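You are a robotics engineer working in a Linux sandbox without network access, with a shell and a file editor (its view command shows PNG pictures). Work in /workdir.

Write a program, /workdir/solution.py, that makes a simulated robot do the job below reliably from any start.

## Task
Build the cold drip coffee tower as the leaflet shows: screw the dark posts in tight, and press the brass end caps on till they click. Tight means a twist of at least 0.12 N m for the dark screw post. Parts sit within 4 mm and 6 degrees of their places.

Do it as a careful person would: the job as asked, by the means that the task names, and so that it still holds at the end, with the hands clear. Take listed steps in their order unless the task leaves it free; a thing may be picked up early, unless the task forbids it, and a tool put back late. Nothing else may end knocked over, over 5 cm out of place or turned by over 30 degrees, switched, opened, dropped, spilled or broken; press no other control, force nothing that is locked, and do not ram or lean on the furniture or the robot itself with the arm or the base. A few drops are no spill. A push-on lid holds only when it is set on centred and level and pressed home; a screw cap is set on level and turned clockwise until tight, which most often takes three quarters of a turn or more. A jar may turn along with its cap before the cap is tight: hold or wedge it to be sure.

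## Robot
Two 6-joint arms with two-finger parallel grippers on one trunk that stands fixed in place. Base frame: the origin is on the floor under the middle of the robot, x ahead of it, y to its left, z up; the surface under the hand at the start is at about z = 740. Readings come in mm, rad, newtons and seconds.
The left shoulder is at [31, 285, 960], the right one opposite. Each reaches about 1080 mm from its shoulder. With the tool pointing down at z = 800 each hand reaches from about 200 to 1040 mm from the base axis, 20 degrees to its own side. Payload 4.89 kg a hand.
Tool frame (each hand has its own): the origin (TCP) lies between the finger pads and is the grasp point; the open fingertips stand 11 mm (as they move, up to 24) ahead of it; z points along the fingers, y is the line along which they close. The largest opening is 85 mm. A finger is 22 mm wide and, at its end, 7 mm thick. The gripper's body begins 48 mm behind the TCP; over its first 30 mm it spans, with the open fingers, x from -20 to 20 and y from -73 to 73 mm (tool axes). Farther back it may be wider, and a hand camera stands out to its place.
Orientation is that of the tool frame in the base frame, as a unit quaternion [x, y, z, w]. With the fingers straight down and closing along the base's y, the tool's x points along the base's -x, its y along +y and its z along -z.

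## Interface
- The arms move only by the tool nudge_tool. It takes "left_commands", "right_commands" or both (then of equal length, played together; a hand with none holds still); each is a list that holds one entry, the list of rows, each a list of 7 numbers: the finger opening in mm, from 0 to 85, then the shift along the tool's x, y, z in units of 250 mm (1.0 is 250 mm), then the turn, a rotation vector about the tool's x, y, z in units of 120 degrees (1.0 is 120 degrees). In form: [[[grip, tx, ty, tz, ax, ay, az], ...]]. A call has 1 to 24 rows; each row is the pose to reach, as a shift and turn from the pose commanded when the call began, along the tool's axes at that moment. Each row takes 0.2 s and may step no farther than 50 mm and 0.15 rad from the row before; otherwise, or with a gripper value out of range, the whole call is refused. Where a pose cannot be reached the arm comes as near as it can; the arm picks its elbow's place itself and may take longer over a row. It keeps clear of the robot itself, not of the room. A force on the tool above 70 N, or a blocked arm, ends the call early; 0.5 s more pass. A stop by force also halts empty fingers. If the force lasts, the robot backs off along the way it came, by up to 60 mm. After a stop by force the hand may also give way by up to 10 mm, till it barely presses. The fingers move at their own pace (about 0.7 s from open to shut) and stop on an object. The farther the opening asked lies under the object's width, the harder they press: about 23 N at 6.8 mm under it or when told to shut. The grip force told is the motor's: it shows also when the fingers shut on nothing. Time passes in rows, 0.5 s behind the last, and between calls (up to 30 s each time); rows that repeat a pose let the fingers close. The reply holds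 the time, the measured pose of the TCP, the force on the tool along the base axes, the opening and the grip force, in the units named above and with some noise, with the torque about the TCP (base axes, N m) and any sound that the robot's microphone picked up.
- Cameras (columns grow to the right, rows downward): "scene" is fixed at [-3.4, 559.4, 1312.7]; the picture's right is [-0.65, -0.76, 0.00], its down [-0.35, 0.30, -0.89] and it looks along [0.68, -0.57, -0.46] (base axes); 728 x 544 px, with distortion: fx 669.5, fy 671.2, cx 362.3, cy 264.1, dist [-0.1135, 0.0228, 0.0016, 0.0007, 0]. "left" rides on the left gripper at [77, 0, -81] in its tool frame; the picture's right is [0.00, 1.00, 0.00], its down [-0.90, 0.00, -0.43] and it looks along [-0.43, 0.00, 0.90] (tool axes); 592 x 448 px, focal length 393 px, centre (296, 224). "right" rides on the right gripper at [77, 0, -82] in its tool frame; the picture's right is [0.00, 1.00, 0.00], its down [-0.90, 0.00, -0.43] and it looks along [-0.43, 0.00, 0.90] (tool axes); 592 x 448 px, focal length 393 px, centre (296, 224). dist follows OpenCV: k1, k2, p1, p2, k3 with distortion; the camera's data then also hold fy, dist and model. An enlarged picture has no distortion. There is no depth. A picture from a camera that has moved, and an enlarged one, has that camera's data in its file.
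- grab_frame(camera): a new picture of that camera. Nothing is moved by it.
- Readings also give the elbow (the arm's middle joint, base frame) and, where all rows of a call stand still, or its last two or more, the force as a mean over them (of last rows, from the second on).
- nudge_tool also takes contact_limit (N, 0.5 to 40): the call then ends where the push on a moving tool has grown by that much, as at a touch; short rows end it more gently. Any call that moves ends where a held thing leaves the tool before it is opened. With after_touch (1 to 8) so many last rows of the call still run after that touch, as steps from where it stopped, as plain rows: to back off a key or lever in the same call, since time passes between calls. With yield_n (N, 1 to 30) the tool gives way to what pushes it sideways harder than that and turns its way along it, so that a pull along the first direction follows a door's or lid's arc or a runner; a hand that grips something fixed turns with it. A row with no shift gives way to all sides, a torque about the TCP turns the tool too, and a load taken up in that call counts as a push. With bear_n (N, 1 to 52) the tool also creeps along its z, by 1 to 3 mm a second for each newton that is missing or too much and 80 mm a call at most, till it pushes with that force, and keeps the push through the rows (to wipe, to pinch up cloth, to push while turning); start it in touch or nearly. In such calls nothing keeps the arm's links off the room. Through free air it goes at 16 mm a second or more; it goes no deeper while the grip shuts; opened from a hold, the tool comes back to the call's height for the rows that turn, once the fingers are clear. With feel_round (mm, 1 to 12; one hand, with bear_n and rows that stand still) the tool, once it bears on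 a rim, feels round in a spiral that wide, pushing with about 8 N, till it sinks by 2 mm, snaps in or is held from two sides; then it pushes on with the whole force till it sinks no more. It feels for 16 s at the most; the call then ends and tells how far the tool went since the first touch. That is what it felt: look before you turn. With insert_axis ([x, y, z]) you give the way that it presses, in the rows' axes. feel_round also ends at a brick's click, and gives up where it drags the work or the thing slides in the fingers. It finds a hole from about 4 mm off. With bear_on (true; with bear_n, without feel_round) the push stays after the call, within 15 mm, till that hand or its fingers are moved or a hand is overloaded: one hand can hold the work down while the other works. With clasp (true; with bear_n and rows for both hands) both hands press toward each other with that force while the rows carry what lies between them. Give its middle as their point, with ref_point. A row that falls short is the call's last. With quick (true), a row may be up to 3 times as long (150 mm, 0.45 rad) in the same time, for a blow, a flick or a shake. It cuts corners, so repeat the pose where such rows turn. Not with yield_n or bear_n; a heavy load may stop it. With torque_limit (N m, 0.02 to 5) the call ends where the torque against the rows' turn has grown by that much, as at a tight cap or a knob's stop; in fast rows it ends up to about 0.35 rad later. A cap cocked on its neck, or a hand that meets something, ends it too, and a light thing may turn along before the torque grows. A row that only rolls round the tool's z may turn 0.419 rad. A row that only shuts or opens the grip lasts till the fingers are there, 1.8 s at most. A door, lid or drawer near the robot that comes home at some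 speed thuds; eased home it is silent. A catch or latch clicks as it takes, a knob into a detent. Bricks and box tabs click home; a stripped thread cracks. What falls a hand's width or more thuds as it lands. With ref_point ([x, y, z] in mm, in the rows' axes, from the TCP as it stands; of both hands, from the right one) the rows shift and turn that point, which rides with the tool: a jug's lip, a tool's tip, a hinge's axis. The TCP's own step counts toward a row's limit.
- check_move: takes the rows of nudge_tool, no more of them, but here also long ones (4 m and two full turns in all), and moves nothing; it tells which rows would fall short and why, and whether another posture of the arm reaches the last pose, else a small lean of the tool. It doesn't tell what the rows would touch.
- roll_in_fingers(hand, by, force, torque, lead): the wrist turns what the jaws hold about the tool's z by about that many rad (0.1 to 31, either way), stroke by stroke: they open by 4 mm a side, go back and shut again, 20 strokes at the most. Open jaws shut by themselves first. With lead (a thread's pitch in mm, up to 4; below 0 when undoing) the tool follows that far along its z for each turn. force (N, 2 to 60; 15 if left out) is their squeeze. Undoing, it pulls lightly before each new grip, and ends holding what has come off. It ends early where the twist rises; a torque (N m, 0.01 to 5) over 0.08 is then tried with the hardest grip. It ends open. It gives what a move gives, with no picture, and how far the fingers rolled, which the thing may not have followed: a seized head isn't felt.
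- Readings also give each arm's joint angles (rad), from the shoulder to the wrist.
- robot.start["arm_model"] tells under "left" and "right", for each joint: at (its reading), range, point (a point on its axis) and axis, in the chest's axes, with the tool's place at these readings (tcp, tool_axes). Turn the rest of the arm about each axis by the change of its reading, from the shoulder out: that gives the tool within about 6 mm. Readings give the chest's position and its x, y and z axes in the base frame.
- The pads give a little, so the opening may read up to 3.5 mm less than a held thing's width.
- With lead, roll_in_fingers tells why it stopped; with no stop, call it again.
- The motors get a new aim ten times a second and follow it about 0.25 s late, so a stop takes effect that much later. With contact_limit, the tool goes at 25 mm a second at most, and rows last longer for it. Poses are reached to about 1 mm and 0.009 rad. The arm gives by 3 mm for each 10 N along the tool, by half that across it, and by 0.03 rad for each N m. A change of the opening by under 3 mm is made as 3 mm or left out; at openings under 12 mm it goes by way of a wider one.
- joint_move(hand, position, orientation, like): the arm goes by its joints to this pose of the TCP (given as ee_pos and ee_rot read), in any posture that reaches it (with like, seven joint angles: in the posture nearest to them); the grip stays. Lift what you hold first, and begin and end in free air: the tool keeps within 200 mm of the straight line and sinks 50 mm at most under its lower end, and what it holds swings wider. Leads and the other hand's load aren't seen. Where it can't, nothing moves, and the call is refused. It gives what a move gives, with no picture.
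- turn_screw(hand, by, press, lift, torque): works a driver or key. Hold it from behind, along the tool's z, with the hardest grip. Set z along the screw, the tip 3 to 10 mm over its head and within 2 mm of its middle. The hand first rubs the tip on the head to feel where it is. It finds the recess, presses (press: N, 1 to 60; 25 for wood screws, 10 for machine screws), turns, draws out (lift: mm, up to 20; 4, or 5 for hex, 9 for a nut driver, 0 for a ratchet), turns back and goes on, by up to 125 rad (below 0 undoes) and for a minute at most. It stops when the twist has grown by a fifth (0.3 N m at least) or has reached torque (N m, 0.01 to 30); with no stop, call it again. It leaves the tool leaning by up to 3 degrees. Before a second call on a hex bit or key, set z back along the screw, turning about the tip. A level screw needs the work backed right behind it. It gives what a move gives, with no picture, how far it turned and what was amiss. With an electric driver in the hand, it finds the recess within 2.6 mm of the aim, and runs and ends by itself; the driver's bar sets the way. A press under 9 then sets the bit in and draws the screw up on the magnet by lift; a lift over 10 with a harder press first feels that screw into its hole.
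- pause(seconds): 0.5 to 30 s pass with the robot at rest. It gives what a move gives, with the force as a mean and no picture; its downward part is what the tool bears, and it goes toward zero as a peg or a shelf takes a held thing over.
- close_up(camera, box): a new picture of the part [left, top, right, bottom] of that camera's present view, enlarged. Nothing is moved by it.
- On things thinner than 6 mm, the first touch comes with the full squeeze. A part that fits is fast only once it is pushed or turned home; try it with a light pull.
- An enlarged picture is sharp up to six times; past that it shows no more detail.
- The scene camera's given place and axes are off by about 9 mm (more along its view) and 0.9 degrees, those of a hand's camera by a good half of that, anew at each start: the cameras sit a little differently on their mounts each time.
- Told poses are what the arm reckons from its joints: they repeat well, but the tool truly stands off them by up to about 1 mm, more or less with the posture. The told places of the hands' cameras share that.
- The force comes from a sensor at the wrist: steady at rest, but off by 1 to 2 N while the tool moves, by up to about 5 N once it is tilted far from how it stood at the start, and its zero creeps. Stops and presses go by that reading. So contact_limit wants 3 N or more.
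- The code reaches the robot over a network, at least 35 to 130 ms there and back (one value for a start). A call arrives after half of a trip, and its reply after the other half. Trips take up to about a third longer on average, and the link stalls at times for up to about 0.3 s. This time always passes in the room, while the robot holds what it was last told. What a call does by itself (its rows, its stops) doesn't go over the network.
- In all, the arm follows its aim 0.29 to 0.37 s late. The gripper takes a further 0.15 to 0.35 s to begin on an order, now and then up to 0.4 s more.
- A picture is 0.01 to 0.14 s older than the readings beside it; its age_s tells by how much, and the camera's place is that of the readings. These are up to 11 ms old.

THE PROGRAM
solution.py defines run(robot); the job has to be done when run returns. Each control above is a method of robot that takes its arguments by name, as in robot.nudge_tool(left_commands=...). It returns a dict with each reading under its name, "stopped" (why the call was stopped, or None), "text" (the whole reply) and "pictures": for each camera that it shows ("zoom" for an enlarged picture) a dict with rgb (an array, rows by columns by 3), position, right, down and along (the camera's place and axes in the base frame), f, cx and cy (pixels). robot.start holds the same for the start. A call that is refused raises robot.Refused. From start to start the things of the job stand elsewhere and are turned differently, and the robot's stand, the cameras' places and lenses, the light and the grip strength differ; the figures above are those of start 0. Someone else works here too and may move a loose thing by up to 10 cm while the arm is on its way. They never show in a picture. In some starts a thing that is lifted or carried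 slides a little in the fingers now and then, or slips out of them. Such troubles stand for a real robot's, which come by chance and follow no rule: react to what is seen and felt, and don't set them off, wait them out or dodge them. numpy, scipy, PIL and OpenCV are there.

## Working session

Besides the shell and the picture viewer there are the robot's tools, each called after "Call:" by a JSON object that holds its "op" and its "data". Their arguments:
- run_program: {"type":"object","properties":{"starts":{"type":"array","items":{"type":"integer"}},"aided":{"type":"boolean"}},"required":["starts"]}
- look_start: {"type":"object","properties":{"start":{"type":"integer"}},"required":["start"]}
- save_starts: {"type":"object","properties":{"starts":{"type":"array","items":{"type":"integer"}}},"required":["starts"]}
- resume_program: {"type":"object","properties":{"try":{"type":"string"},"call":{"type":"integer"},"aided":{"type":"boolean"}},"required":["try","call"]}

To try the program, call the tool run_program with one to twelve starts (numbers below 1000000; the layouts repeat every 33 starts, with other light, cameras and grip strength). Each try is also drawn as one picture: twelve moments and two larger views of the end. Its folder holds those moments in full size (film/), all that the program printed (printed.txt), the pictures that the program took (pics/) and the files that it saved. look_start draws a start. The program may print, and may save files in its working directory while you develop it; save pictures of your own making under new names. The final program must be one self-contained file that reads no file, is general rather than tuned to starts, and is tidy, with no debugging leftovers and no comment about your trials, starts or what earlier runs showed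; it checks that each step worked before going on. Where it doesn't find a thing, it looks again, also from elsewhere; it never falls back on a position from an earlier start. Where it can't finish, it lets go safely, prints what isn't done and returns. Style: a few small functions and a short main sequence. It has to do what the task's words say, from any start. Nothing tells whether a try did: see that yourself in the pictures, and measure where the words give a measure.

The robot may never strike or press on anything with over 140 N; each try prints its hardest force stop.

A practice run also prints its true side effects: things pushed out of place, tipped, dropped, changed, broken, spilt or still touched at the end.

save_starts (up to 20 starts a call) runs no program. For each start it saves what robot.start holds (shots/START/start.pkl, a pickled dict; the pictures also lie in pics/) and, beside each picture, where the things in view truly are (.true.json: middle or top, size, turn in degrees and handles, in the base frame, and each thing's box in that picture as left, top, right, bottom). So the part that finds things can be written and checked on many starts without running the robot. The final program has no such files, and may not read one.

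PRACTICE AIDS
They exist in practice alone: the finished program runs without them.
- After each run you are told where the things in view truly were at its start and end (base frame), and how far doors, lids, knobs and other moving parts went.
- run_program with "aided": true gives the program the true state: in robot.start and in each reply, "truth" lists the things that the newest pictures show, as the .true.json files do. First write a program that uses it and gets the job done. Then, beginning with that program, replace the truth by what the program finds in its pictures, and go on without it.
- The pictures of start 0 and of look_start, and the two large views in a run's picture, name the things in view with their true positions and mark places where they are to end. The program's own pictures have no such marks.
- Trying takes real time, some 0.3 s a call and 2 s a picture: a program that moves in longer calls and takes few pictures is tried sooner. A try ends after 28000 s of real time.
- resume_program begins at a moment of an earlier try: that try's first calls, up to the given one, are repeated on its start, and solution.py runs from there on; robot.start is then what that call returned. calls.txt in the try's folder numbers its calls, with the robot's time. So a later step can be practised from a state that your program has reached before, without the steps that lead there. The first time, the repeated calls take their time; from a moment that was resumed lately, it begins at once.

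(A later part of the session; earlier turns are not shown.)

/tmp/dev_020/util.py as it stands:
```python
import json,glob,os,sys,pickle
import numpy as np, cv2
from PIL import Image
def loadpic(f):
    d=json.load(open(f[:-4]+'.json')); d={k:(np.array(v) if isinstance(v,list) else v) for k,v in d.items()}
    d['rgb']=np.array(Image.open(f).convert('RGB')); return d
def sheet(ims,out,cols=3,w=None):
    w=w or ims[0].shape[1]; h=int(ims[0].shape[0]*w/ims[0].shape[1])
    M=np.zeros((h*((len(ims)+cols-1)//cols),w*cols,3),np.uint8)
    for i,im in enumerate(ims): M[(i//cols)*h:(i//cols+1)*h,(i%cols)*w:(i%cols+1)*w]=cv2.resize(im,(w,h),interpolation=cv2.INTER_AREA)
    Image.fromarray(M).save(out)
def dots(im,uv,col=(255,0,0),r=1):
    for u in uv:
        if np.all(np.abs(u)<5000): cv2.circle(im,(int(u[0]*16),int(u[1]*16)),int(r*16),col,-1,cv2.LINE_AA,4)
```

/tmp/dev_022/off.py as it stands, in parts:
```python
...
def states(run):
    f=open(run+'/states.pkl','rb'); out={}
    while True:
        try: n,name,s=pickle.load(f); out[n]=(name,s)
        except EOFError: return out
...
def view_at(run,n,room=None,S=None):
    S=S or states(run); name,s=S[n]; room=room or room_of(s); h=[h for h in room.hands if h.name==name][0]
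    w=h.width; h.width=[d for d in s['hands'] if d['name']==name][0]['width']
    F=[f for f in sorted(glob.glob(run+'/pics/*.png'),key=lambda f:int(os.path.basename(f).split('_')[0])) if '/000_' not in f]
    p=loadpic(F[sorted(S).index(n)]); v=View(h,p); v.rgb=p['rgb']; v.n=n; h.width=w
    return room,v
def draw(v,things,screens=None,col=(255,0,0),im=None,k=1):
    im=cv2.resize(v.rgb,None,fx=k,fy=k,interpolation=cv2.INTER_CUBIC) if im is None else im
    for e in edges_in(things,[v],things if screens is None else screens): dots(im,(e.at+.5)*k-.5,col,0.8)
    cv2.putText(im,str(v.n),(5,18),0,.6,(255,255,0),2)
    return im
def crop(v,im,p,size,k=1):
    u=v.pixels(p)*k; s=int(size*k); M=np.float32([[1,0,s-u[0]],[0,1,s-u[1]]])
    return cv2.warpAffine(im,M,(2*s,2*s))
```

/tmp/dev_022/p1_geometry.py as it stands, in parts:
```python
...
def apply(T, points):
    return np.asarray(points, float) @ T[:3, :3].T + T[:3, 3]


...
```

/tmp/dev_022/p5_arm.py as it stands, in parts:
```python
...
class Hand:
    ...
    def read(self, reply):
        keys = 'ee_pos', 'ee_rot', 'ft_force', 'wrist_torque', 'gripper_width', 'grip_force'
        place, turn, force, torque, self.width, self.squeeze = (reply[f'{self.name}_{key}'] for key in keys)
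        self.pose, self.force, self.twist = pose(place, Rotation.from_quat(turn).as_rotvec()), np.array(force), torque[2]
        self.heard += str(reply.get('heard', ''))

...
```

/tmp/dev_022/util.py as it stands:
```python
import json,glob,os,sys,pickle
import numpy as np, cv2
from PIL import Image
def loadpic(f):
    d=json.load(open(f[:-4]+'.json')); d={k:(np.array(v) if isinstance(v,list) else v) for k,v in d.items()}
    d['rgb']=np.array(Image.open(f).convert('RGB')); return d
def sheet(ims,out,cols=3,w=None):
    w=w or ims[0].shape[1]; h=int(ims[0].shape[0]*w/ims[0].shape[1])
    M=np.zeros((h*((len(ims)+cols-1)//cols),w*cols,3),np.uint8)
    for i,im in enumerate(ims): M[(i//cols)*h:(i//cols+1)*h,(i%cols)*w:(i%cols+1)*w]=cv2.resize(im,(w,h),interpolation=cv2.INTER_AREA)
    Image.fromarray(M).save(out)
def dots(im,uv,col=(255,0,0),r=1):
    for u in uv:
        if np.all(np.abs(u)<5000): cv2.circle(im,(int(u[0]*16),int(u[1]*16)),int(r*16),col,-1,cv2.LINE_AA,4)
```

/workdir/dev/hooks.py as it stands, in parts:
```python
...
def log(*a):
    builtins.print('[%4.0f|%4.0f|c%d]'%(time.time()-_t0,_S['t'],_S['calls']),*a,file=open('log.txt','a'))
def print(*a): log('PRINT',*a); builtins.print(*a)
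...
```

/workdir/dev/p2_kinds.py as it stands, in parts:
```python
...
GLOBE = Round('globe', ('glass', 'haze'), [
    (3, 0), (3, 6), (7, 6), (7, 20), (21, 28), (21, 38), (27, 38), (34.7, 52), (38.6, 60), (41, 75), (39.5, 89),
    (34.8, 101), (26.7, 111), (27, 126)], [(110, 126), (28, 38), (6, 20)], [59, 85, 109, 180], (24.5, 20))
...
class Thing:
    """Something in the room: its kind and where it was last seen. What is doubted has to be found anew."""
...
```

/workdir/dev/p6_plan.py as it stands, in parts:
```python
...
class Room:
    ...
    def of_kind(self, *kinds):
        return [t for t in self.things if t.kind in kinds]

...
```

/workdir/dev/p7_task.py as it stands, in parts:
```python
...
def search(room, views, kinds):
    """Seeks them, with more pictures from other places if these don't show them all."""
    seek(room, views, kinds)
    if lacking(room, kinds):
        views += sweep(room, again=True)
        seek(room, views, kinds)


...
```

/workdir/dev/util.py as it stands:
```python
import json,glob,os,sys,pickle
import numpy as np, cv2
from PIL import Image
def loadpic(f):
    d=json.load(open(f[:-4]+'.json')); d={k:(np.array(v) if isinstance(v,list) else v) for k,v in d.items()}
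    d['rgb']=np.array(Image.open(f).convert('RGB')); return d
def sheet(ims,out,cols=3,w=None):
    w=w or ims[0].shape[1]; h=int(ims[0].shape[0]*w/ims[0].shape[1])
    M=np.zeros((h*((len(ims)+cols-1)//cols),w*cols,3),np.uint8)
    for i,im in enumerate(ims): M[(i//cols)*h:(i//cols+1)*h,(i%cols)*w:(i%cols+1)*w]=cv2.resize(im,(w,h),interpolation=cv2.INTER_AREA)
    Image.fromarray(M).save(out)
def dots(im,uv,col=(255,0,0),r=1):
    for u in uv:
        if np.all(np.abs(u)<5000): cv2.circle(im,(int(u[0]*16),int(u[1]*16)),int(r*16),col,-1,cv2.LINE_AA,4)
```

View /workdir/runs/027_start209/film.png

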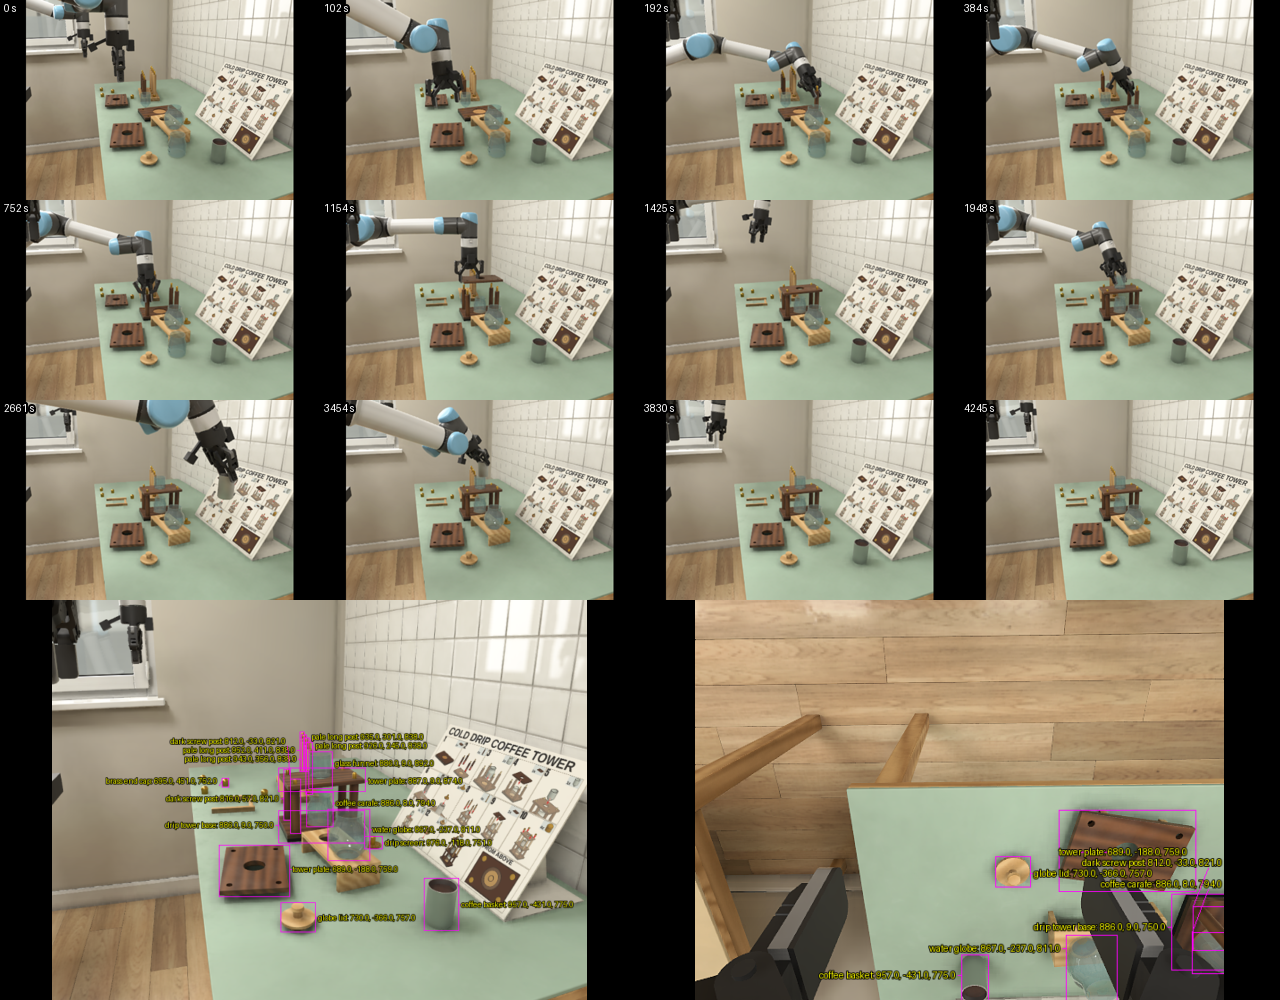

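```bash
cd /workdir && cat dev/hooks.py; sed -n 125,150p runs/027_start209/log.txt | cut -c1-200; sed -n 76,90p runs/027_start209/calls.txt | cut -c1-330
```

```text
# ================= dev hooks =================
import builtins, time, pickle, functools, traceback, os
_t0=time.time(); _S={'t':0,'pic':0,'room':None,'calls':0}
def log(*a):
    builtins.print('[%4.0f|%4.0f|c%d]'%(time.time()-_t0,_S['t'],_S['calls']),*a,file=open('log.txt','a'))
def print(*a): log('PRINT',*a); builtins.print(*a)
def P(T): return '(%.1f %.1f %.1f y%.1f t%.1f)'%(*T[:3,3],yaw_of(T)/DEG,tilt_of(T)/DEG)
def Q(h,T): q=h.config(T); return '(%.1f %.1f %.1f y%.0f t%.0f)'%(*q[:3],q[3]/DEG,q[4]/DEG)
def wrapf(name,fmt,owner=None):
    f=getattr(owner,name) if owner else globals()[name]
    def g(*a,**k):
        t=time.process_time(); r=f(*a,**k); m=fmt(r,*a,**k)
        if m: log(name,m,'%.1fs'%(time.process_time()-t) if time.process_time()-t>1 else '')
        return r
    setattr(owner,name,g) if owner else globals().__setitem__(name,g)
_read=Hand.read
def _rd(s,r): _read(s,r); _S['t']=r['t']; s.last=r
Hand.read=_rd
_play=Hand.play
def _pl(s,poses,**k):
    _S['calls']+=1
    try: return _play(s,poses,**k)
    finally:
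        r=s.last
        log('  play',s.name[0],len(poses),k or '',Q(s,s.pose),'err',(s.pose-poses[-1])[:3,3].round(1),'g%.0f w%.1f sq%.0f'%(s.grip,s.width,s.squeeze),r[s.name+'_ft_force'],'tw',s.twist,r.get('heard') or '',(r['stopped'] or '')[-60:])
Hand.play=_pl
KINDS={k.name:k for k in KIT+[BATTEN]}
def snap(room): return dict(things=[(t.kind.name,t.pose) for t in room.things],tower=[room.things.index(t) for t in room.tower()],table=room.table,floor=room.floor,
    seats=[(s.kind.name,s.offset,room.things.index(s.part) if s.part in room.things else None) for s in room.seats],
    hands=[dict(name=h.name,mount=h.mount,mount_error=h.mount_error,table_tint=h.table_tint,width=h.width,grip=h.grip,pose=h.pose,load=h.load and (h.load.kind.name,h.load.pose)) for h in room.hands])
_pic=Hand.picture
def _pi(s):
    _S['calls']+=1; r=s.robot.grab_frame(camera=s.name); v=View(s,r['pictures'][s.name]); _S['truth']=r.get('truth'); v.n=_S['calls']; log('  picture',s.name,v.n)
    pickle.dump((v.n,s.name,snap(_S['room'])),open('states.pkl','ab')); return v
Hand.picture=_pi
_ri=Room.__init__
def _rinit(s,r): _ri(s,r); _S['room']=s
Room.__init__=_rinit
_follow=follow
def follow(group,views,screens,freedom,pivot=None):
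    b=group[0].pose; r=_follow(group,views,screens,freedom,pivot); a=group[0].pose
    if screens or not _S['room'].hands[0].load and not _S['room'].hands[1].load: log(' follow',group[0].kind.name,len(group),'views',len(views),'score %.2f'%r,'moved',(apply(a,group[0].kind.middle)-apply(b,group[0].kind.middle)).round(1),(turn_of(a@inv(b))/DEG).round(1),P(a),terr(group[0])); return r
wrapf('find',lambda r,kind,views,table,known,*a,**k:kind.name+' '+(P(r.pose)+' %.2f'%match([r],facing(r,views),known) if r else 'NONE'))
wrapf('calibrate',lambda r,h,*a:'%s %s %s'%(h.name,h.mount_error[:3,3].round(1),(turn_of(h.mount_error)/DEG).round(2)))
wrapf('best_plan',lambda p,room,parts,goal,*a:(parts[0].thing.kind.name if parts else '')+(' cost %.1f %s w%.0f hc%.1f from %s pick %s lift %d place %s drop %d stroke %.1f'%(p.cost,p.hand.name,p.hold.width,p.hold.cost,P(p.thing.pose),Q(p.hand,p.pick),p.lift,Q(p.hand,p.place),p.drop,p.stroke) if p else ' NONE'))
wrapf('lower',lambda r,*a:'high %.1f'%r)
wrapf('press_home',lambda r,*a:str(r))
wrapf('screw_tight',lambda r,h,*a:'done twist %.2f'%h.twist)
wrapf('install',lambda r,room,plan,seat:'DONE '+seat.kind.name+' '+P(seat.part.pose))
wrapf('set_aside',lambda r,room,t,*a,**k:t.kind.name+' '+str(r))
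def terr(t):
    T=_S.get('truth')
    if not T: return ''
    T=T['things'] if isinstance(T,dict) else T
    x=min(T,key=lambda x:norm(t.middle-x['centre'])); d=x['centre']-t.middle
    return 'TRUE%s t%s'%(d.round(1),x.get('tilt')) if norm(d)<30 else ''
def _slid(r,h,v):
    h0=Thing(r.kind,v.tool@h.first_sight[1]); sw=turn_of(inv(h.first_sight[1])@h.load.pose)[1]/DEG; return '%s slid %.1f nominal %s'%(r.kind.name,h.slide,terr(h0))+(' swing %.0f'%sw if abs(sw)>.1 else '')
wrapf('inspect_load',_slid)
wrapf('swing_of',lambda r,p,v:'%.0f match %.2f -> %.2f %s'%(r[1]/DEG,match([p],[v],[]),match([r[0]],[v],[]),terr(r[0])))
wrapf('in_the_way',lambda r,room,t:t.kind.name if r else '')
_run=run
def run(robot):
    try: (globals().get('DEVRUN') or _run)(robot)
    except BaseException: log(traceback.format_exc()); raise
    import resource; log('peak MB',resource.getrusage(resource.RUSAGE_SELF).ru_maxrss//1024)
[ 319| 171|c69]   play l 13  (907.1 109.1 936.4 y20 t45) err [ 0.4 -1.   0.3] g18 w22.0 sq18 [0.7, 2.9, -3.2] tw -0.27  
[ 321| 174|c70]   play l 13  (952.3 -32.2 936.5 y18 t45) err [-0.2  0.9  0. ] g18 w22.0 sq18 [0.8, 3.5, -3.0] tw -0.3  
[ 321| 176|c71]   play l 5  (952.5 -33.0 906.6 y18 t45) err [-0.   0.1  0.1] g18 w22.0 sq19 [1.4, 2.7, -2.8] tw -0.18  
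[ 322| 176|c72]   picture left 72
[ 323| 176|c72] inspect_load dark post slid -0.5 nominal  1.2s
[ 323| 176|c72]  follow base 1 views 1 score 0.83 moved [-0.3  0.3  0. ] [ 0.   0.  -0.3] (885.3 11.5 740.0 y2.7 t0.0) 
[ 324| 178|c73]   play l 3  (952.4 -32.9 906.6 y18 t45) err [ 0.5 -0.4  0.6] g18 w22.0 sq19 [0.9, 3.0, -2.3] tw -0.23  
[ 325| 180|c74]   play l 3  (951.3 -32.8 905.6 y18 t45) err [-0.6 -0.3 -0.4] g18 w22.0 sq19 [0.8, 3.5, -2.9] tw -0.29  
[ 326| 181|c75]   play l 3  (951.8 -31.6 906.3 y18 t45) err [-0.1  0.9  0.3] g18 w22.0 sq18 [0.8, 2.5, -2.7] tw -0.19  
[ 327| 185|c76]   play l 17 {'contact_limit': 6} (952.1 -33.4 864.1 y18 t45) err [ 0.2 -0.9  0.1] g18 w22.0 sq18 [1.3, 2.8, -1.9] tw -0.21  
[ 328| 187|c77]   play l 15 {'contact_limit': 5} (952.2 -33.3 859.0 y18 t45) err [ 0.3 -0.8 10. ] g18 w22.0 sq18 [0.8, 3.2, -2.3] tw -0.21  ose now lies on the row's line, as far along as the tool got
[ 328| 187|c77] lower high 0.0 
[ 331| 192|c78]   play l 14 {'torque_limit': 0.2} (956.7 -24.3 858.6 y-72 t45) err [ 0.2 -0.3 -0.1] g0 w22.0 sq32 [0.1, -0.9, -1.8] tw 0.02  
[ 333| 196|c79]   play l 15  (952.3 -32.1 859.6 y18 t45) err [0.1 1.2 0.9] g33 w33.6 sq0 [1.2, 2.5, -1.8] tw -0.17  
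[ 336| 201|c80]   play l 14 {'torque_limit': 0.2} (956.6 -24.5 858.8 y-72 t45) err [ 0.1 -0.5  0.4] g0 w22.0 sq34 [1.9, 0.8, 0.3] tw -0.01  the amount asked; the commanded pose is now the measured one
[ 336| 202|c81]   play l 1  (956.9 -24.5 858.8 y-74 t45) err [ 0.  -0.1  0. ] g0 w22.0 sq33 [0.8, 1.5, -1.6] tw -0.03  
[ 337| 202|c82]   play l 1  (957.1 -24.2 858.6 y-77 t45) err [-0.1  0.2 -0.2] g0 w22.0 sq34 [0.0, 1.5, -0.1] tw 0.01  
[ 338| 203|c83]   play l 1  (957.4 -24.1 858.6 y-79 t45) err [0. 0. 0.] g0 w22.0 sq34 [0.2, 1.3, -0.8] tw 0.02  
[ 339| 204|c84]   play l 1  (957.9 -24.2 858.6 y-81 t45) err [ 0.2 -0.2  0. ] g0 w22.0 sq34 [-0.6, 1.2, -0.7] tw 0.08  
[ 339| 204|c84] screw_tight done twist 0.08 
[ 339| 206|c85]   play l 1  (957.9 -24.2 858.5 y-81 t45) err [ 0.   0.  -0.1] g35 w35.2 sq0 [-0.8, 1.8, -0.3] tw 0.07  
[ 340| 209|c86]   play l 11 {'contact_limit': 15} (949.5 24.6 908.6 y-81 t45) err [-0.8  0.   0.5] g35 w35.2 sq0 [-0.1, 0.7, -0.5] tw 0.02  
[ 343| 209|c87]   picture left 87
[ 343| 209|c87]  follow base 1 views 1 score 0.76 moved [0.5 0.8 0. ] [0.  0.  0.3] (885.7 12.3 740.0 y3.0 t0.0) 
[ 343| 209|c87]  follow dark post 1 views 1 score 0.48 moved [ 0.9 -1.2  0. ] [0. 0. 0.] (960.3 -31.2 752.0 y2.7 t0.0) 
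[ 344| 213|c88]   play l 12  (878.7 0.2 952.3 y-20 t20) err [ 0.3  0.2 -0.3] g35 w35.2 sq0 [0.1, 0.8, -1.6] tw -0.03  
76 184.8 s nudge_tool
77 186.8 s nudge_tool
78 191.6 s nudge_tool
79 195.5 s nudge_tool
80 200.8 s nudge_tool
81 201.7 s nudge_tool
82 202.5 s nudge_tool
83 203.4 s nudge_tool
84 204.3 s nudge_tool
85 205.7 s nudge_tool
86 209.4 s nudge_tool
87 209.7 s grab_frame
88 212.9 s nudge_tool
89 212.9 s grab_frame
90 219.7 s nudge_tool
```

```bash
cd /workdir && for r in runs/027_* runs/023_*; do echo -n "$r: "; grep -a -E "lower high|screw_tight|get tight" $r/log.txt | sed -E 's/^\[ *[0-9]+\| *[0-9]+\|c([0-9]+)\]/\1/' | awk '/lower/{c=$1;h=$4} /screw_tight|get tight/{printf "%d(%s,h%s) ", $1-c,$5,h}'; echo; done
```

```text
runs/027_start200: 36(0.23,h-1.2) 31(0.24,h3.2) 32(0.28,h-0.2) 30(0.25,h0.3) 
runs/027_start201: 40(0.22,h-0.7) 42(0.29,h-0.1) 45(0.46,h-0.1) 30(0.19,h-0.6) 
runs/027_start202: 30(0.24,h-0.8) 30(0.23,h-0.3) 30(0.23,h0.1) 33(0.20,h-1.0) 
runs/027_start203: 30(0.22,h-0.8) 30(0.26,h-0.6) 30(0.29,h-0.9) 30(0.20,h-0.1) 
runs/027_start204: 30(0.37,h0.4) 30(0.42,h-0.3) 30(0.35,h-0.3) 30(0.21,h-0.2) 
runs/027_start205: 30(0.16,h-0.6) 30(0.14,h0.3) 30(0.21,h-0.7) 30(0.25,h0.2) 
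runs/027_start206: 42(0.27,h-0.4) 37(0.29,h-0.2) 31(0.34,h-0.4) 30(0.26,h-0.3) 
runs/027_start207: 72(0.13,h0.1) 48(0.40,h-0.2) 46(0.22,h-0.7) 168(post,h2.7) 237(0.20,h2.7) 
runs/027_start208: 44(0.53,h-0.4) 42(0.52,h-0.1) 62(0.17,h-0.7) 30(0.22,h-0.5) 
runs/027_start209: 7(0.08,h0.0) 58(0.11,h0.4) 71(0.37,h-0.1) 30(0.20,h-1.1) 
runs/023_start25: 30(0.25,h-0.2) 30(0.24,h-0.4) 30(0.27,h0.0) 30(0.23,h0.1) 
runs/023_start26: 30(0.19,h-0.5) 32(0.27,h-0.7) 30(0.28,h0.3) 30(0.25,h-0.7) 
runs/023_start27: 36(0.25,h-0.4) 30(0.21,h-1.1) 30(0.20,h-0.2) 30(0.18,h0.1) 
runs/023_start28: 32(0.27,h0.2) 39(0.30,h0.3) 30(0.18,h-0.3) 30(0.22,h0.0) 
runs/023_start29: 30(0.21,h0.8) 30(0.23,h0.2) 32(0.21,h0.6) 35(0.23,h-0.7) 
runs/023_start30: 32(0.35,h-0.2) 30(0.28,h0.3) 30(0.26,h-0.0) 30(0.23,h-0.8) 
runs/023_start32: 31(0.38,h-0.4) 49(0.17,h0.3) 34(0.18,h-0.2) 
runs/023_start34: 30(0.20,h0.2) 30(0.19,h-0.2) 30(0.17,h-0.4) 30(0.24,h0.3) 
```

```bash
cd /workdir && python - <<'EOF'
import glob,re
for r in sorted(glob.glob('runs/027_*')+glob.glob('runs/023_*')):
    L=open(r+'/log.txt',errors='ignore').read().split('\n'); out=[]
    for i,l in enumerate(L):
        if 'screw_tight done' in l:
            tw=lambda s:float(re.search(r'tw (-?[\d.]+)',s).group(1))
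            t=re.search(r' t(-?\d+)\)',L[i+1]).group(1)
            k=i-1; seq=[]
            while 'torque_limit' not in L[k]: seq.append(tw(L[k])); k-=1
            seq.append(tw(L[k]))
            out.append('t%s %s -> %.2f (n%d)'%(t,seq[0],seq[0]-tw(L[i+1]),len(seq)))
    print(r[5:],' | '.join(out))
EOF
grep -a -n "" runs/027_start207/log.txt | sed -n '/lower high 2.7/,+12p' | cut -c1-190 | head -16;  grep -a -n -B4 -A3 "get tight" runs/027_start207/log.txt | cut -c1-190; grep -a -n "dark post" runs/027_start207/log.txt | tail -12 | cut -c1-220
```

```text
023_start25 t15 0.25 -> 0.20 (n2) | t16 0.24 -> 0.21 (n2) | t15 0.27 -> 0.22 (n2) | t-0 0.23 -> 0.21 (n2)
023_start26 t15 0.19 -> 0.19 (n2) | t15 0.27 -> 0.26 (n4) | t15 0.28 -> 0.29 (n2) | t-1 0.25 -> 0.22 (n2)
023_start27 t15 0.25 -> 0.22 (n2) | t15 0.21 -> 0.20 (n2) | t15 0.2 -> 0.24 (n2) | t16 0.18 -> 0.21 (n2)
023_start28 t15 0.27 -> 0.29 (n4) | t15 0.3 -> 0.30 (n9) | t15 0.18 -> 0.22 (n2) | t-0 0.22 -> 0.20 (n2)
023_start29 t15 0.21 -> 0.21 (n2) | t15 0.23 -> 0.20 (n2) | t15 0.21 -> 0.25 (n4) | t0 0.23 -> 0.23 (n3)
023_start30 t15 0.35 -> 0.29 (n4) | t15 0.28 -> 0.25 (n2) | t15 0.26 -> 0.23 (n2) | t0 0.23 -> 0.22 (n2)
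023_start32 t15 0.38 -> 0.39 (n3) | t15 0.17 -> 0.22 (n3) | t15 0.18 -> 0.22 (n4)
023_start34 t15 0.2 -> 0.22 (n2) | t15 0.19 -> 0.22 (n2) | t15 0.17 -> 0.20 (n2) | t15 0.24 -> 0.23 (n2)
027_start200 t15 0.23 -> 0.22 (n2) | t15 0.24 -> 0.22 (n3) | t16 0.28 -> 0.23 (n2) | t-0 0.25 -> 0.23 (n2)
027_start201 t30 0.22 -> 0.24 (n4) | t30 0.29 -> 0.20 (n2) | t16 0.46 -> 0.46 (n3) | t-0 0.19 -> 0.21 (n2)
027_start202 t15 0.24 -> 0.23 (n2) | t15 0.23 -> 0.21 (n2) | t15 0.23 -> 0.22 (n2) | t1 0.2 -> 0.21 (n3)
027_start203 t16 0.22 -> 0.19 (n2) | t15 0.26 -> 0.19 (n2) | t14 0.29 -> 0.23 (n2) | t1 0.2 -> 0.22 (n2)
027_start204 t15 0.37 -> 0.36 (n2) | t15 0.42 -> 0.40 (n2) | t15 0.35 -> 0.39 (n2) | t0 0.21 -> 0.21 (n2)
027_start205 t15 0.16 -> 0.21 (n2) | t15 0.14 -> 0.21 (n2) | t15 0.21 -> 0.19 (n2) | t0 0.25 -> 0.22 (n2)
027_start206 t15 0.27 -> 0.22 (n2) | t15 0.29 -> 0.30 (n3) | t15 0.34 -> 0.29 (n3) | t0 0.26 -> 0.21 (n2)
027_start207 t45 0.13 -> 0.19 (n2) | t30 0.4 -> 0.32 (n2) | t15 0.22 -> 0.21 (n2) | t0 0.2 -> 0.22 (n3)
027_start208 t30 0.53 -> 0.57 (n4) | t30 0.52 -> 0.59 (n2) | t15 0.17 -> 0.20 (n2) | t1 0.22 -> 0.23 (n2)
027_start209 t45 0.08 -> 0.01 (n5) | t30 0.11 -> 0.19 (n2) | t16 0.37 -> 0.43 (n3) | t-0 0.2 -> 0.21 (n2)
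542:[ 973|1305|c417] lower high 2.7 
543:[ 975|1308|c418]   play l 8 {'torque_limit': 0.2} (813.1 100.0 845.7 y-32 t45) err [0.4 0.7 0.3] g0 w21.1 sq42 [-1.3, -0.6, 1.3] tw 0.07  
544:[ 976|1311|c419]   play l 9  (811.0 86.6 845.6 y13 t45) err [ 0.4 -0.7  0.2] g33 w33.3 sq0 [-0.8, -0.7, 1.0] tw 0.03  
545:[ 978|1314|c420]   play l 8 {'torque_limit': 0.2} (812.7 100.1 845.7 y-33 t45) err [-0.   0.8  0.4] g0 w21.1 sq43 [-1.6, -0.9, 3.3] tw 0.05  
546:[ 979|1317|c421]   play l 9  (810.6 87.3 844.4 y12 t45) err [ 0.   0.  -0.9] g33 w32.9 sq0 [-1.0, -0.4, 0.9] tw -0.01  
547:[ 981|1321|c422]   play l 8 {'torque_limit': 0.2} (812.6 98.5 845.1 y-32 t45) err [-0.1 -0.8 -0. ] g0 w21.1 sq42 [-1.4, -0.1, 1.2] tw 0.05  
548:[ 983|1324|c423]   play l 9  (810.6 88.0 845.3 y13 t46) err [0.  0.7 0.2] g33 w33.7 sq0 [-0.5, -0.5, 1.4] tw 0.01  
549:[ 984|1327|c424]   play l 8 {'torque_limit': 0.2} (812.9 98.8 845.4 y-33 t45) err [ 0.2 -0.5  0.4] g0 w21.5 sq43 [-1.2, -0.1, 1.2] tw 0.01  
550:[ 986|1330|c425]   play l 9  (810.4 87.7 844.9 y13 t45) err [-0.2  0.4 -0.1] g33 w32.9 sq0 [-0.8, -0.4, 1.0] tw 0.0  
551:[ 988|1333|c426]   play l 8 {'torque_limit': 0.2} (812.3 98.9 843.9 y-32 t45) err [-0.4 -0.4 -0.9] g0 w21.5 sq43 [-1.8, -0.4, 1.9] tw 0.08  
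552:[ 989|1336|c427]   play l 9  (811.4 87.6 845.2 y12 t45) err [0.8 0.3 0.4] g33 w32.9 sq0 [-0.9, -0.7, 1.3] tw 0.0  
553:[ 991|1339|c428]   play l 8 {'torque_limit': 0.2} (812.0 99.1 845.6 y-32 t46) err [-0.7 -0.2  0.9] g0 w21.1 sq43 [-1.4, -0.1, 4.5] tw 0.04  
554:[ 992|1342|c429]   play l 9  (810.8 87.1 843.7 y12 t45) err [ 0.2 -0.2 -1. ] g33 w32.9 sq0 [-0.7, -0.3, 0.8] tw -0.02  
707-[1204|1791|c582]   play l 8 {'torque_limit': 0.2} (812.2 97.7 839.2 y-33 t46) err [-0.5 -1.6  1.6] g0 w21.5 sq43 [-0.9, -7.4, 5.0] tw 0.01  
708-[1205|1795|c583]   play l 9  (811.4 89.4 835.8 y12 t45) err [ 0.8  2.1 -1.6] g33 w33.3 sq0 [-0.9, -0.2, 1.0] tw -0.04  
709-[1207|1798|c584]   play l 8 {'torque_limit': 0.2} (812.8 97.0 835.4 y-33 t45) err [ 0.1 -2.3 -2.2] g0 w21.8 sq43 [1.5, -5.6, -3.1] tw 0.04  
710-[1208|1801|c585]   play l 9  (810.4 89.5 839.7 y13 t45) err [-0.2  2.2  2.3] g33 w33.3 sq0 [-0.9, -0.1, 1.3] tw -0.05  
711:[1208|1801|c585] PRINT Trouble: the post does not get tight.
712-[1209|1802|c586]   play l 1  (810.2 89.5 839.5 y13 t46) err [-0.2  0.  -0.2] g46 w46.2 sq0 [-0.8, -0.6, 1.5] tw 0.01  
713-[1209|1806|c587]   play l 11 {'contact_limit': 15} (761.9 77.9 888.5 y13 t46) err [ 0.4 -0.5 -0.1] g46 w46.2 sq0 [-0.8, -0.9, 1.2] tw 0.03  
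714-[1210|1808|c588]   play l 1  (761.9 77.9 888.6 y13 t46) err [0.  0.  0.1] g85 w85.1 sq0 [-1.2, -0.7, 1.1] tw 0.0  
513:[ 929|1245|c394]  follow dark post 1 views 1 score 0.76 moved [-1.9  2.5  0. ] [ 0.  0. -0.] (845.9 3.7 752.0 y13.0 t0.0) 
514:[ 929|1245|c394] install DONE dark post (845.6 3.9 752.0 y12.6 t0.0) 2.7s
515:[ 941|1245|c394] best_plan dark post cost 9.7 left w22 hc1.5 from (685.7 59.7 750.6 y-179.9 t89.9) pick (598.8 60.3 766.3 y-180 t-45) lift 45 place (810.7 88.4 838.9 y13 t45) drop 55 stroke 0.8 3.5s
523:[ 948|1264|c401]  follow dark post 1 views 1 score 0.74 moved [ 0.3 -0.1 -1.4] [-0. -1. -0.] (686.0 59.5 750.3 y-0.5 t90.9) 
536:[ 967|1295|c413] inspect_load dark post slid -4.0 nominal  1.4s
780:[1252|1882|c633]  follow dark post 1 views 6 score 0.36 moved [-2.8  0.8  0. ] [ 0. -0. -0.] (823.3 91.6 762.7 y12.6 t0.2) 
781:[1254|1882|c633] find dark post (823.6 91.7 752.0 y13.0 t0.0) 0.64 1.1s
788:[1382|1899|c639] find dark post (823.5 91.5 752.0 y13.0 t0.0) 0.57 52.6s
790:[1389|1899|c639] best_plan dark post cost 1.2 left w22 hc0.0 from (823.5 91.5 752.0 y13.0 t0.0) pick (823.5 91.5 857.9 y13 t-0) lift 55 place (823.3 91.2 857.9 y13 t-0) drop 55 stroke 2.6 
798:[1400|1939|c645]  follow dark post 1 views 1 score 0.64 moved [0.6 0.  0. ] [0. 0. 0.] (824.0 91.5 752.0 y13.0 t0.0) 
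813:[1420|1980|c657]  follow dark post 1 views 1 score 0.62 moved [1.  5.2 0. ] [0. 0. 0.] (824.4 96.2 752.0 y13.1 t0.0) 
814:[1420|1980|c657] install DONE dark post (824.7 96.4 752.0 y11.2 t0.0) 
```

```bash
cd /workdir && for r in 201 208; do grep -a -E "lower high|PRINT|inspect_load|best_plan|follow globe|follow lid" runs/027_start$r/log.txt | sed -n '/best_plan lid/,$p' | cut -c1-190 | head -24; done; for r in 200 203 204 208; do grep -a -B12 "did not close" runs/027_start$r/log.txt | grep -a -E "play . 1 |best_plan|follow|PRINT" | cut -c1-180; done
```

```text
[1434|1982|c683] best_plan lid cost 3.2 right w22 hc2.4 from (622.1 -509.1 740.0 y0.0 t0.0) pick (614.7 -504.9 779.8 y-30 t30) lift 35 place (817.0 -82.0 1137.8 y-0 t30) drop 35 stroke 0.0 2
[1439|1993|c687]  follow lid 1 views 1 score 0.79 moved [ 0.4 -0.7  0. ] [0. 0. 0.] (622.5 -509.8 740.0 y0.0 t0.0) 
[1458|2023|c698] inspect_load lid slid 0.5 nominal  
[1458|2023|c698]  follow globe 1 views 1 score 0.63 moved [ 2.7 -0.6  0. ] [ 0.  0. -0.] (828.4 -81.9 980.0 y14.5 t0.0) 
[1467|2031|c702] lower high 4.6 
[1470|2034|c704] inspect_load lid slid 0.5 nominal  
[1470|2034|c704]  follow globe 1 views 1 score 0.62 moved [ 3.  -0.4  0. ] [ 0.  0. -0.] (829.3 -81.7 980.0 y14.6 t0.0) 
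[1479|2045|c710] lower high 6.3 
[1481|2047|c712] inspect_load lid slid 0.5 nominal  
[1481|2047|c712]  follow globe 1 views 1 score 0.59 moved [ 3.3 -0.5  0. ] [ 0.  0. -0.] (829.8 -81.5 980.0 y14.6 t0.0) 
[1491|2058|c718] lower high 6.1 
[1494|2060|c720] inspect_load lid slid 0.5 nominal  
[1495|2060|c720]  follow globe 1 views 1 score 0.74 moved [ 0.6 -0.   0. ] [0. 0. 0.] (827.2 -81.4 980.0 y14.6 t0.0) 
[1503|2069|c724] lower high 5.9 
[1506|2071|c726] inspect_load lid slid -2.0 nominal  
[1506|2071|c726]  follow globe 1 views 1 score 0.69 moved [0.8 0.1 0. ] [ 0.  0. -0.] (827.2 -81.3 980.0 y14.7 t0.0) 
[1517|2084|c733] lower high 8.0 
[1520|2086|c735] inspect_load lid slid -2.0 nominal  
[1521|2086|c735]  follow globe 1 views 1 score 0.76 moved [1.2 0.3 0. ] [0. 0. 0.] (827.7 -80.8 980.0 y14.6 t0.0) 
[1530|2097|c741] lower high 8.1 
[1532|2099|c743] inspect_load lid slid -2.0 nominal  
[1532|2099|c743]  follow globe 1 views 1 score 0.79 moved [1.2 0.  0. ] [ 0.  0. -0.] (827.5 -81.3 980.0 y14.6 t0.0) 
[1538|2108|c748] lower high 8.4 
[1541|2111|c750] inspect_load lid slid 0.0 nominal  
[1816|2354|c782] best_plan lid cost 3.2 right w22 hc2.4 from (717.2 -523.3 740.0 y0.0 t0.0) pick (709.0 -521.1 779.8 y-15 t30) lift 35 place (831.4 -82.2 1137.8 y26 t30) drop 35 stroke 0.0 1
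[1820|2365|c786]  follow lid 1 views 1 score 0.80 moved [-0.2 -0.1  0. ] [0. 0. 0.] (717.0 -523.5 740.0 y0.0 t0.0) 
[1837|2397|c798] inspect_load lid slid 0.0 nominal  
[1838|2397|c798]  follow globe 1 views 1 score 0.63 moved [2.3 1.5 0. ] [0. 0. 0.] (843.1 -76.7 980.0 y10.6 t0.0) 
[1845|2408|c803] lower high 5.4 
[1847|2410|c805] inspect_load lid slid 0.0 nominal  
[1848|2410|c805]  follow globe 1 views 1 score 0.68 moved [2.7 1.4 0. ] [ 0.  0. -0.] (843.3 -76.9 980.0 y11.0 t0.0) 
[1857|2421|c811] lower high 6.1 
[1860|2424|c813] inspect_load lid slid 0.5 nominal  
[1860|2424|c813]  follow globe 1 views 1 score 0.63 moved [2.8 1.3 0. ] [0. 0. 0.] (843.2 -76.8 980.0 y11.0 t0.0) 
[1868|2432|c817] lower high 5.0 
[1871|2435|c819] inspect_load lid slid 0.5 nominal  
[1871|2435|c819]  follow globe 1 views 1 score 0.67 moved [2.6 1.3 0. ] [ 0.  0. -0.] (843.3 -76.6 980.0 y10.8 t0.0) 
[1880|2443|c823] lower high 6.5 
[1883|2446|c825] inspect_load lid slid 0.5 nominal  
[1883|2446|c825]  follow globe 1 views 1 score 0.74 moved [-0.1  0.3  0. ] [ 0.  0. -0.] (840.5 -77.9 980.0 y10.5 t0.0) 
[1892|2457|c831] lower high 4.9 
[1895|2460|c833] inspect_load lid slid 0.0 nominal  
[1896|2460|c833]  follow globe 1 views 1 score 0.65 moved [2.2 1.4 0. ] [0. 0. 0.] (842.9 -76.6 980.0 y10.8 t0.0) 
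[1906|2469|c837] lower high 5.6 
[1909|2471|c839] inspect_load lid slid -2.5 nominal  
[1910|2471|c839]  follow globe 1 views 1 score 0.66 moved [2.6 1.5 0. ] [0. 0. 0.] (843.2 -76.6 980.0 y10.6 t0.0) 
[1919|2481|c844] lower high 7.5 
[1921|2483|c846] inspect_load lid slid -2.5 nominal  
[1338|1843|c611]  follow base 11 views 1 score 0.77 moved [-0.7  0.3  0. ] [ 0.   0.  -0.3] (765.2 -42.3 740.0 y67.0 t0.0) 
[1338|1844|c612]   play l 1  (623.1 -43.7 1207.3 y0 t20) err [ 0.1  0.3 -0.1] g35 w34.8 sq0 [1.0, -0.2, 1.1] tw 0.0  
[1342|1852|c615]  follow cap 1 views 1 score 0.83 moved [-0.5 -0.   0. ] [0. 0. 0.] (709.9 473.6 740.0 y0.0 t0.0) 
[1344|1860|c618]   play l 1  (706.8 473.3 770.5 y15 t15) err [ 0.  -0.1  0. ] g19 w18.8 sq0 [0.6, -0.6, 0.7] tw 0.02  
[1345|1861|c619]   play l 1  (706.8 473.3 770.5 y15 t15) err [0. 0. 0.] g35 w36.0 sq0 [0.6, -0.8, 0.9] tw 0.03  
[1346|1864|c621]   play l 1  (708.3 473.3 767.5 y16 t15) err [0.6 0.6 0.2] g19 w18.8 sq0 [0.1, -0.3, 1.3] tw 0.01  
[1346|1864|c621] PRINT Trouble: the fingers did not close on the part.
[1149|1634|c517] best_plan cap cost 2.9 left w22 hc2.6 from (556.1 509.8 740.0 y0.0 t0.0) pick (553.6 508.4 770.7 y30 t15) lift 35 place (678.0 -73.2 1051.7 y-23 t15) drop 35 strok
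[1150|1640|c518]   play l 1  (692.7 14.9 1107.6 y-23 t0) err [-0.1  0.   0.3] g35 w35.5 sq0 [-0.2, -0.4, 0.5] tw -0.03  
[1153|1648|c521]  follow cap 1 views 1 score 0.83 moved [-0.4 -0.2  0. ] [0. 0. 0.] (555.7 509.6 740.0 y0.0 t0.0) 
[1156|1655|c524]   play l 1  (553.8 508.5 771.1 y30 t15) err [-0.1  0.1  0. ] g19 w18.5 sq0 [0.9, 0.2, 1.3] tw -0.03  
[1156|1656|c525]   play l 1  (553.8 508.5 771.1 y30 t15) err [0. 0. 0.] g35 w35.5 sq0 [0.7, 0.0, 1.4] tw -0.02  
[1158|1659|c527]   play l 1  (553.9 508.7 767.9 y30 t15) err [0. 0. 0.] g19 w18.5 sq0 [-0.1, 0.3, 0.7] tw -0.05  
[1158|1659|c527] PRINT Trouble: the fingers did not close on the part.
[1503|2092|c775]  follow cap 1 views 1 score 0.77 moved [-0.7  0.7  0. ] [0. 0. 0.] (684.9 -27.9 1021.0 y23.4 t0.0) 
[1510|2092|c775] best_plan cap cost 7.2 left w22 hc4.1 from (637.0 294.2 749.7 y-44.3 t83.5) pick (657.6 274.2 772.2 y-44 t-23) lift 35 place (634.5 66.1 1052.0 y-37 t60) drop 35 s
[1511|2097|c776]   play l 1  (669.8 -15.7 1119.0 y-37 t15) err [ 0.1 -0.1  0. ] g35 w35.6 sq0 [0.4, 0.7, -1.7] tw -0.03  
[1514|2104|c780]  follow cap 1 views 1 score 0.77 moved [ 0.2 -0.  -0.2] [0.1 0.1 0. ] (637.2 294.2 749.5 y-44.2 t83.6) 
[1516|2113|c783]   play l 1  (659.3 272.6 776.8 y-44 t-23) err [ 1.3 -1.1  4.9] g19 w14.9 sq19 [0.9, -2.6, 8.1] tw 0.09  ng left the tool; the commanded pose is now the measured on
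[1516|2113|c783] PRINT Trouble: the fingers did not close on the part.
[1577|2212|c839] best_plan cap cost 10.2 left w22 hc4.1 from (629.7 297.9 749.8 y-34.5 t84.5) pick (653.5 281.3 771.8 y-35 t-24) lift 35 place (634.6 66.1 1052.0 y-37 t60) drop 35 
[1581|2224|c841]  follow base 11 views 1 score 0.74 moved [-0.7  0.1  0. ] [0.  0.  0.1] (733.0 41.4 740.0 y23.0 t0.0) 
[1582|2226|c842]   play l 1  (623.2 43.2 1231.4 y-0 t10) err [-0.3 -0.2  0.4] g35 w35.6 sq0 [-0.3, 0.4, -1.3] tw -0.04  
[1584|2233|c845]  follow cap 1 views 1 score 0.77 moved [ 0.1 -0.1 -0.1] [-0.1 -0.2 -0.4] (629.8 297.9 749.6 y-34.9 t84.2) 
[1587|2240|c848]   play l 1  (654.3 280.3 775.6 y-36 t-24) err [ 0.6 -0.9  3.3] g19 w16.4 sq26 [1.8, -2.6, 8.5] tw 0.11  
[1587|2240|c848] PRINT Trouble: the fingers did not close on the part.
[1529|2131|c692]  follow base 11 views 1 score 0.75 moved [-2.5  0.7  0. ] [0.  0.  0.6] (839.2 -79.0 740.0 y11.8 t0.0) 
[1530|2133|c693]   play r 1  (700.3 -79.5 1206.8 y-0 t20) err [-0.1 -0.3  0.1] g68 w67.6 sq0 [-3.0, -1.0, -0.4] tw 0.02  
[1533|2138|c696]  follow globe 1 views 1 score 0.67 moved [1.5 0.3 0. ] [0. 0. 0.] (605.8 -92.9 740.0 y0.0 t0.0) 
[1535|2146|c699]   play r 1  (602.7 -93.6 870.7 y15 t30) err [0. 0. 0.] g51 w51.6 sq0 [-3.3, -1.0, -0.3] tw 0.01  
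[1536|2147|c700]   play r 1  (602.7 -93.6 870.7 y15 t30) err [0. 0. 0.] g68 w67.6 sq0 [-3.4, -0.5, -0.5] tw -0.03  
[1536|2150|c702]   play r 1  (604.1 -93.0 868.6 y15 t30) err [0. 0. 0.] g51 w51.6 sq0 [-3.3, -1.0, -0.7] tw 0.01  
[1536|2150|c702] PRINT Trouble: the fingers did not close on the part.
```

```bash
cd /workdir && for r in runs/027_* runs/023_*; do echo -n "${r:5}: "; grep -a -E "lower high|best_plan lid|PRINT" $r/log.txt | sed -n '/best_plan lid/,$p' | awk '/best_plan/{match($0,/hc[0-9.]+/);h=substr($0,RSTART,RLENGTH);match($0,/place \([^)]*\)/);printf "[%s %s] ",h,substr($0,RSTART+7,RLENGTH-8)} /lower/{printf "%s ",$NF}'; echo; done; python - <<'EOF'
exec(open('/workdir/dev/off.py').read())
ims=[]
for r,ns in (('027_start208',(791,798,825,846)),('027_start201',(692,698,720,743))):
    run='runs/'+r; S=states(run)
    for n in ns:
        n=min(k for k in S if k>=n); room,v=view_at(run,n,None,S); h=v.hand
        L=[Thing(h.load.kind,v.tool@h.load.pose)] if h.load else []
        ims.append(crop(v,draw(v,room.of_kind(GLOBE)+L,k=2),apply(v.tool,[0,0,45]),110,2))
sheet(ims,'pics/v.png',4)
EOF
```

```text
027_start200: [hc2.5 760.3 -45.2 1139.5 y22 t15] 0.1 
027_start201: [hc2.4 817.0 -82.0 1137.8 y-0 t30] 4.6 6.3 6.1 5.9 8.0 8.1 8.4 6.5 7.7 8.7 8.4 8.8 11.9 9.3 [hc2.4 819.4 -85.5 1137.8 y29 t30] 0.8 
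027_start202: [hc2.1 567.1 -48.0 1136.1 y23 t0] 0.6 
027_start203: [hc2.1 617.3 -20.5 1136.1 y22 t0] 0.3 
027_start204: [hc2.5 729.7 38.8 1139.5 y38 t15] -0.7 
027_start205: [hc2.1 657.3 -98.0 1136.1 y17 t0] 0.8 
027_start206: [hc2.4 777.7 20.2 1137.8 y29 t30] 5.7 6.2 2.9 
027_start207: [hc2.4 895.1 68.1 1139.8 y-19 t45] 0.3 
027_start208: [hc2.4 831.4 -82.2 1137.8 y26 t30] 5.4 6.1 5.0 6.5 4.9 5.6 7.5 9.9 7.7 7.7 9.6 10.1 7.4 7.4 [hc2.4 832.0 -83.1 1137.8 y26 t30] 6.1 6.8 6.4 6.7 5.3 6.0 7.1 10.0 7.5 8.2 10.0 9.9 8.6 8.0 [hc2.4 835.0 -86.4 1137.8 y-124 t-30] -0.5 
027_start209: 
023_start25: [hc2.5 748.3 -170.4 1139.5 y17 t15] 4.1 
023_start26: [hc2.1 614.0 -137.3 1136.1 y14 t0] 0.3 
023_start27: [hc2.1 665.5 -100.1 1136.1 y15 t0] 0.1 
023_start28: [hc2.5 703.4 20.5 1139.5 y38 t15] -0.7 
023_start29: [hc2.5 672.4 20.6 1139.5 y15 t15] 0.0 
023_start30: [hc2.1 692.3 -168.5 1136.1 y9 t0] 0.4 
023_start32: 
023_start34: [hc2.1 625.9 -177.8 1136.1 y14 t0] 0.4 
```

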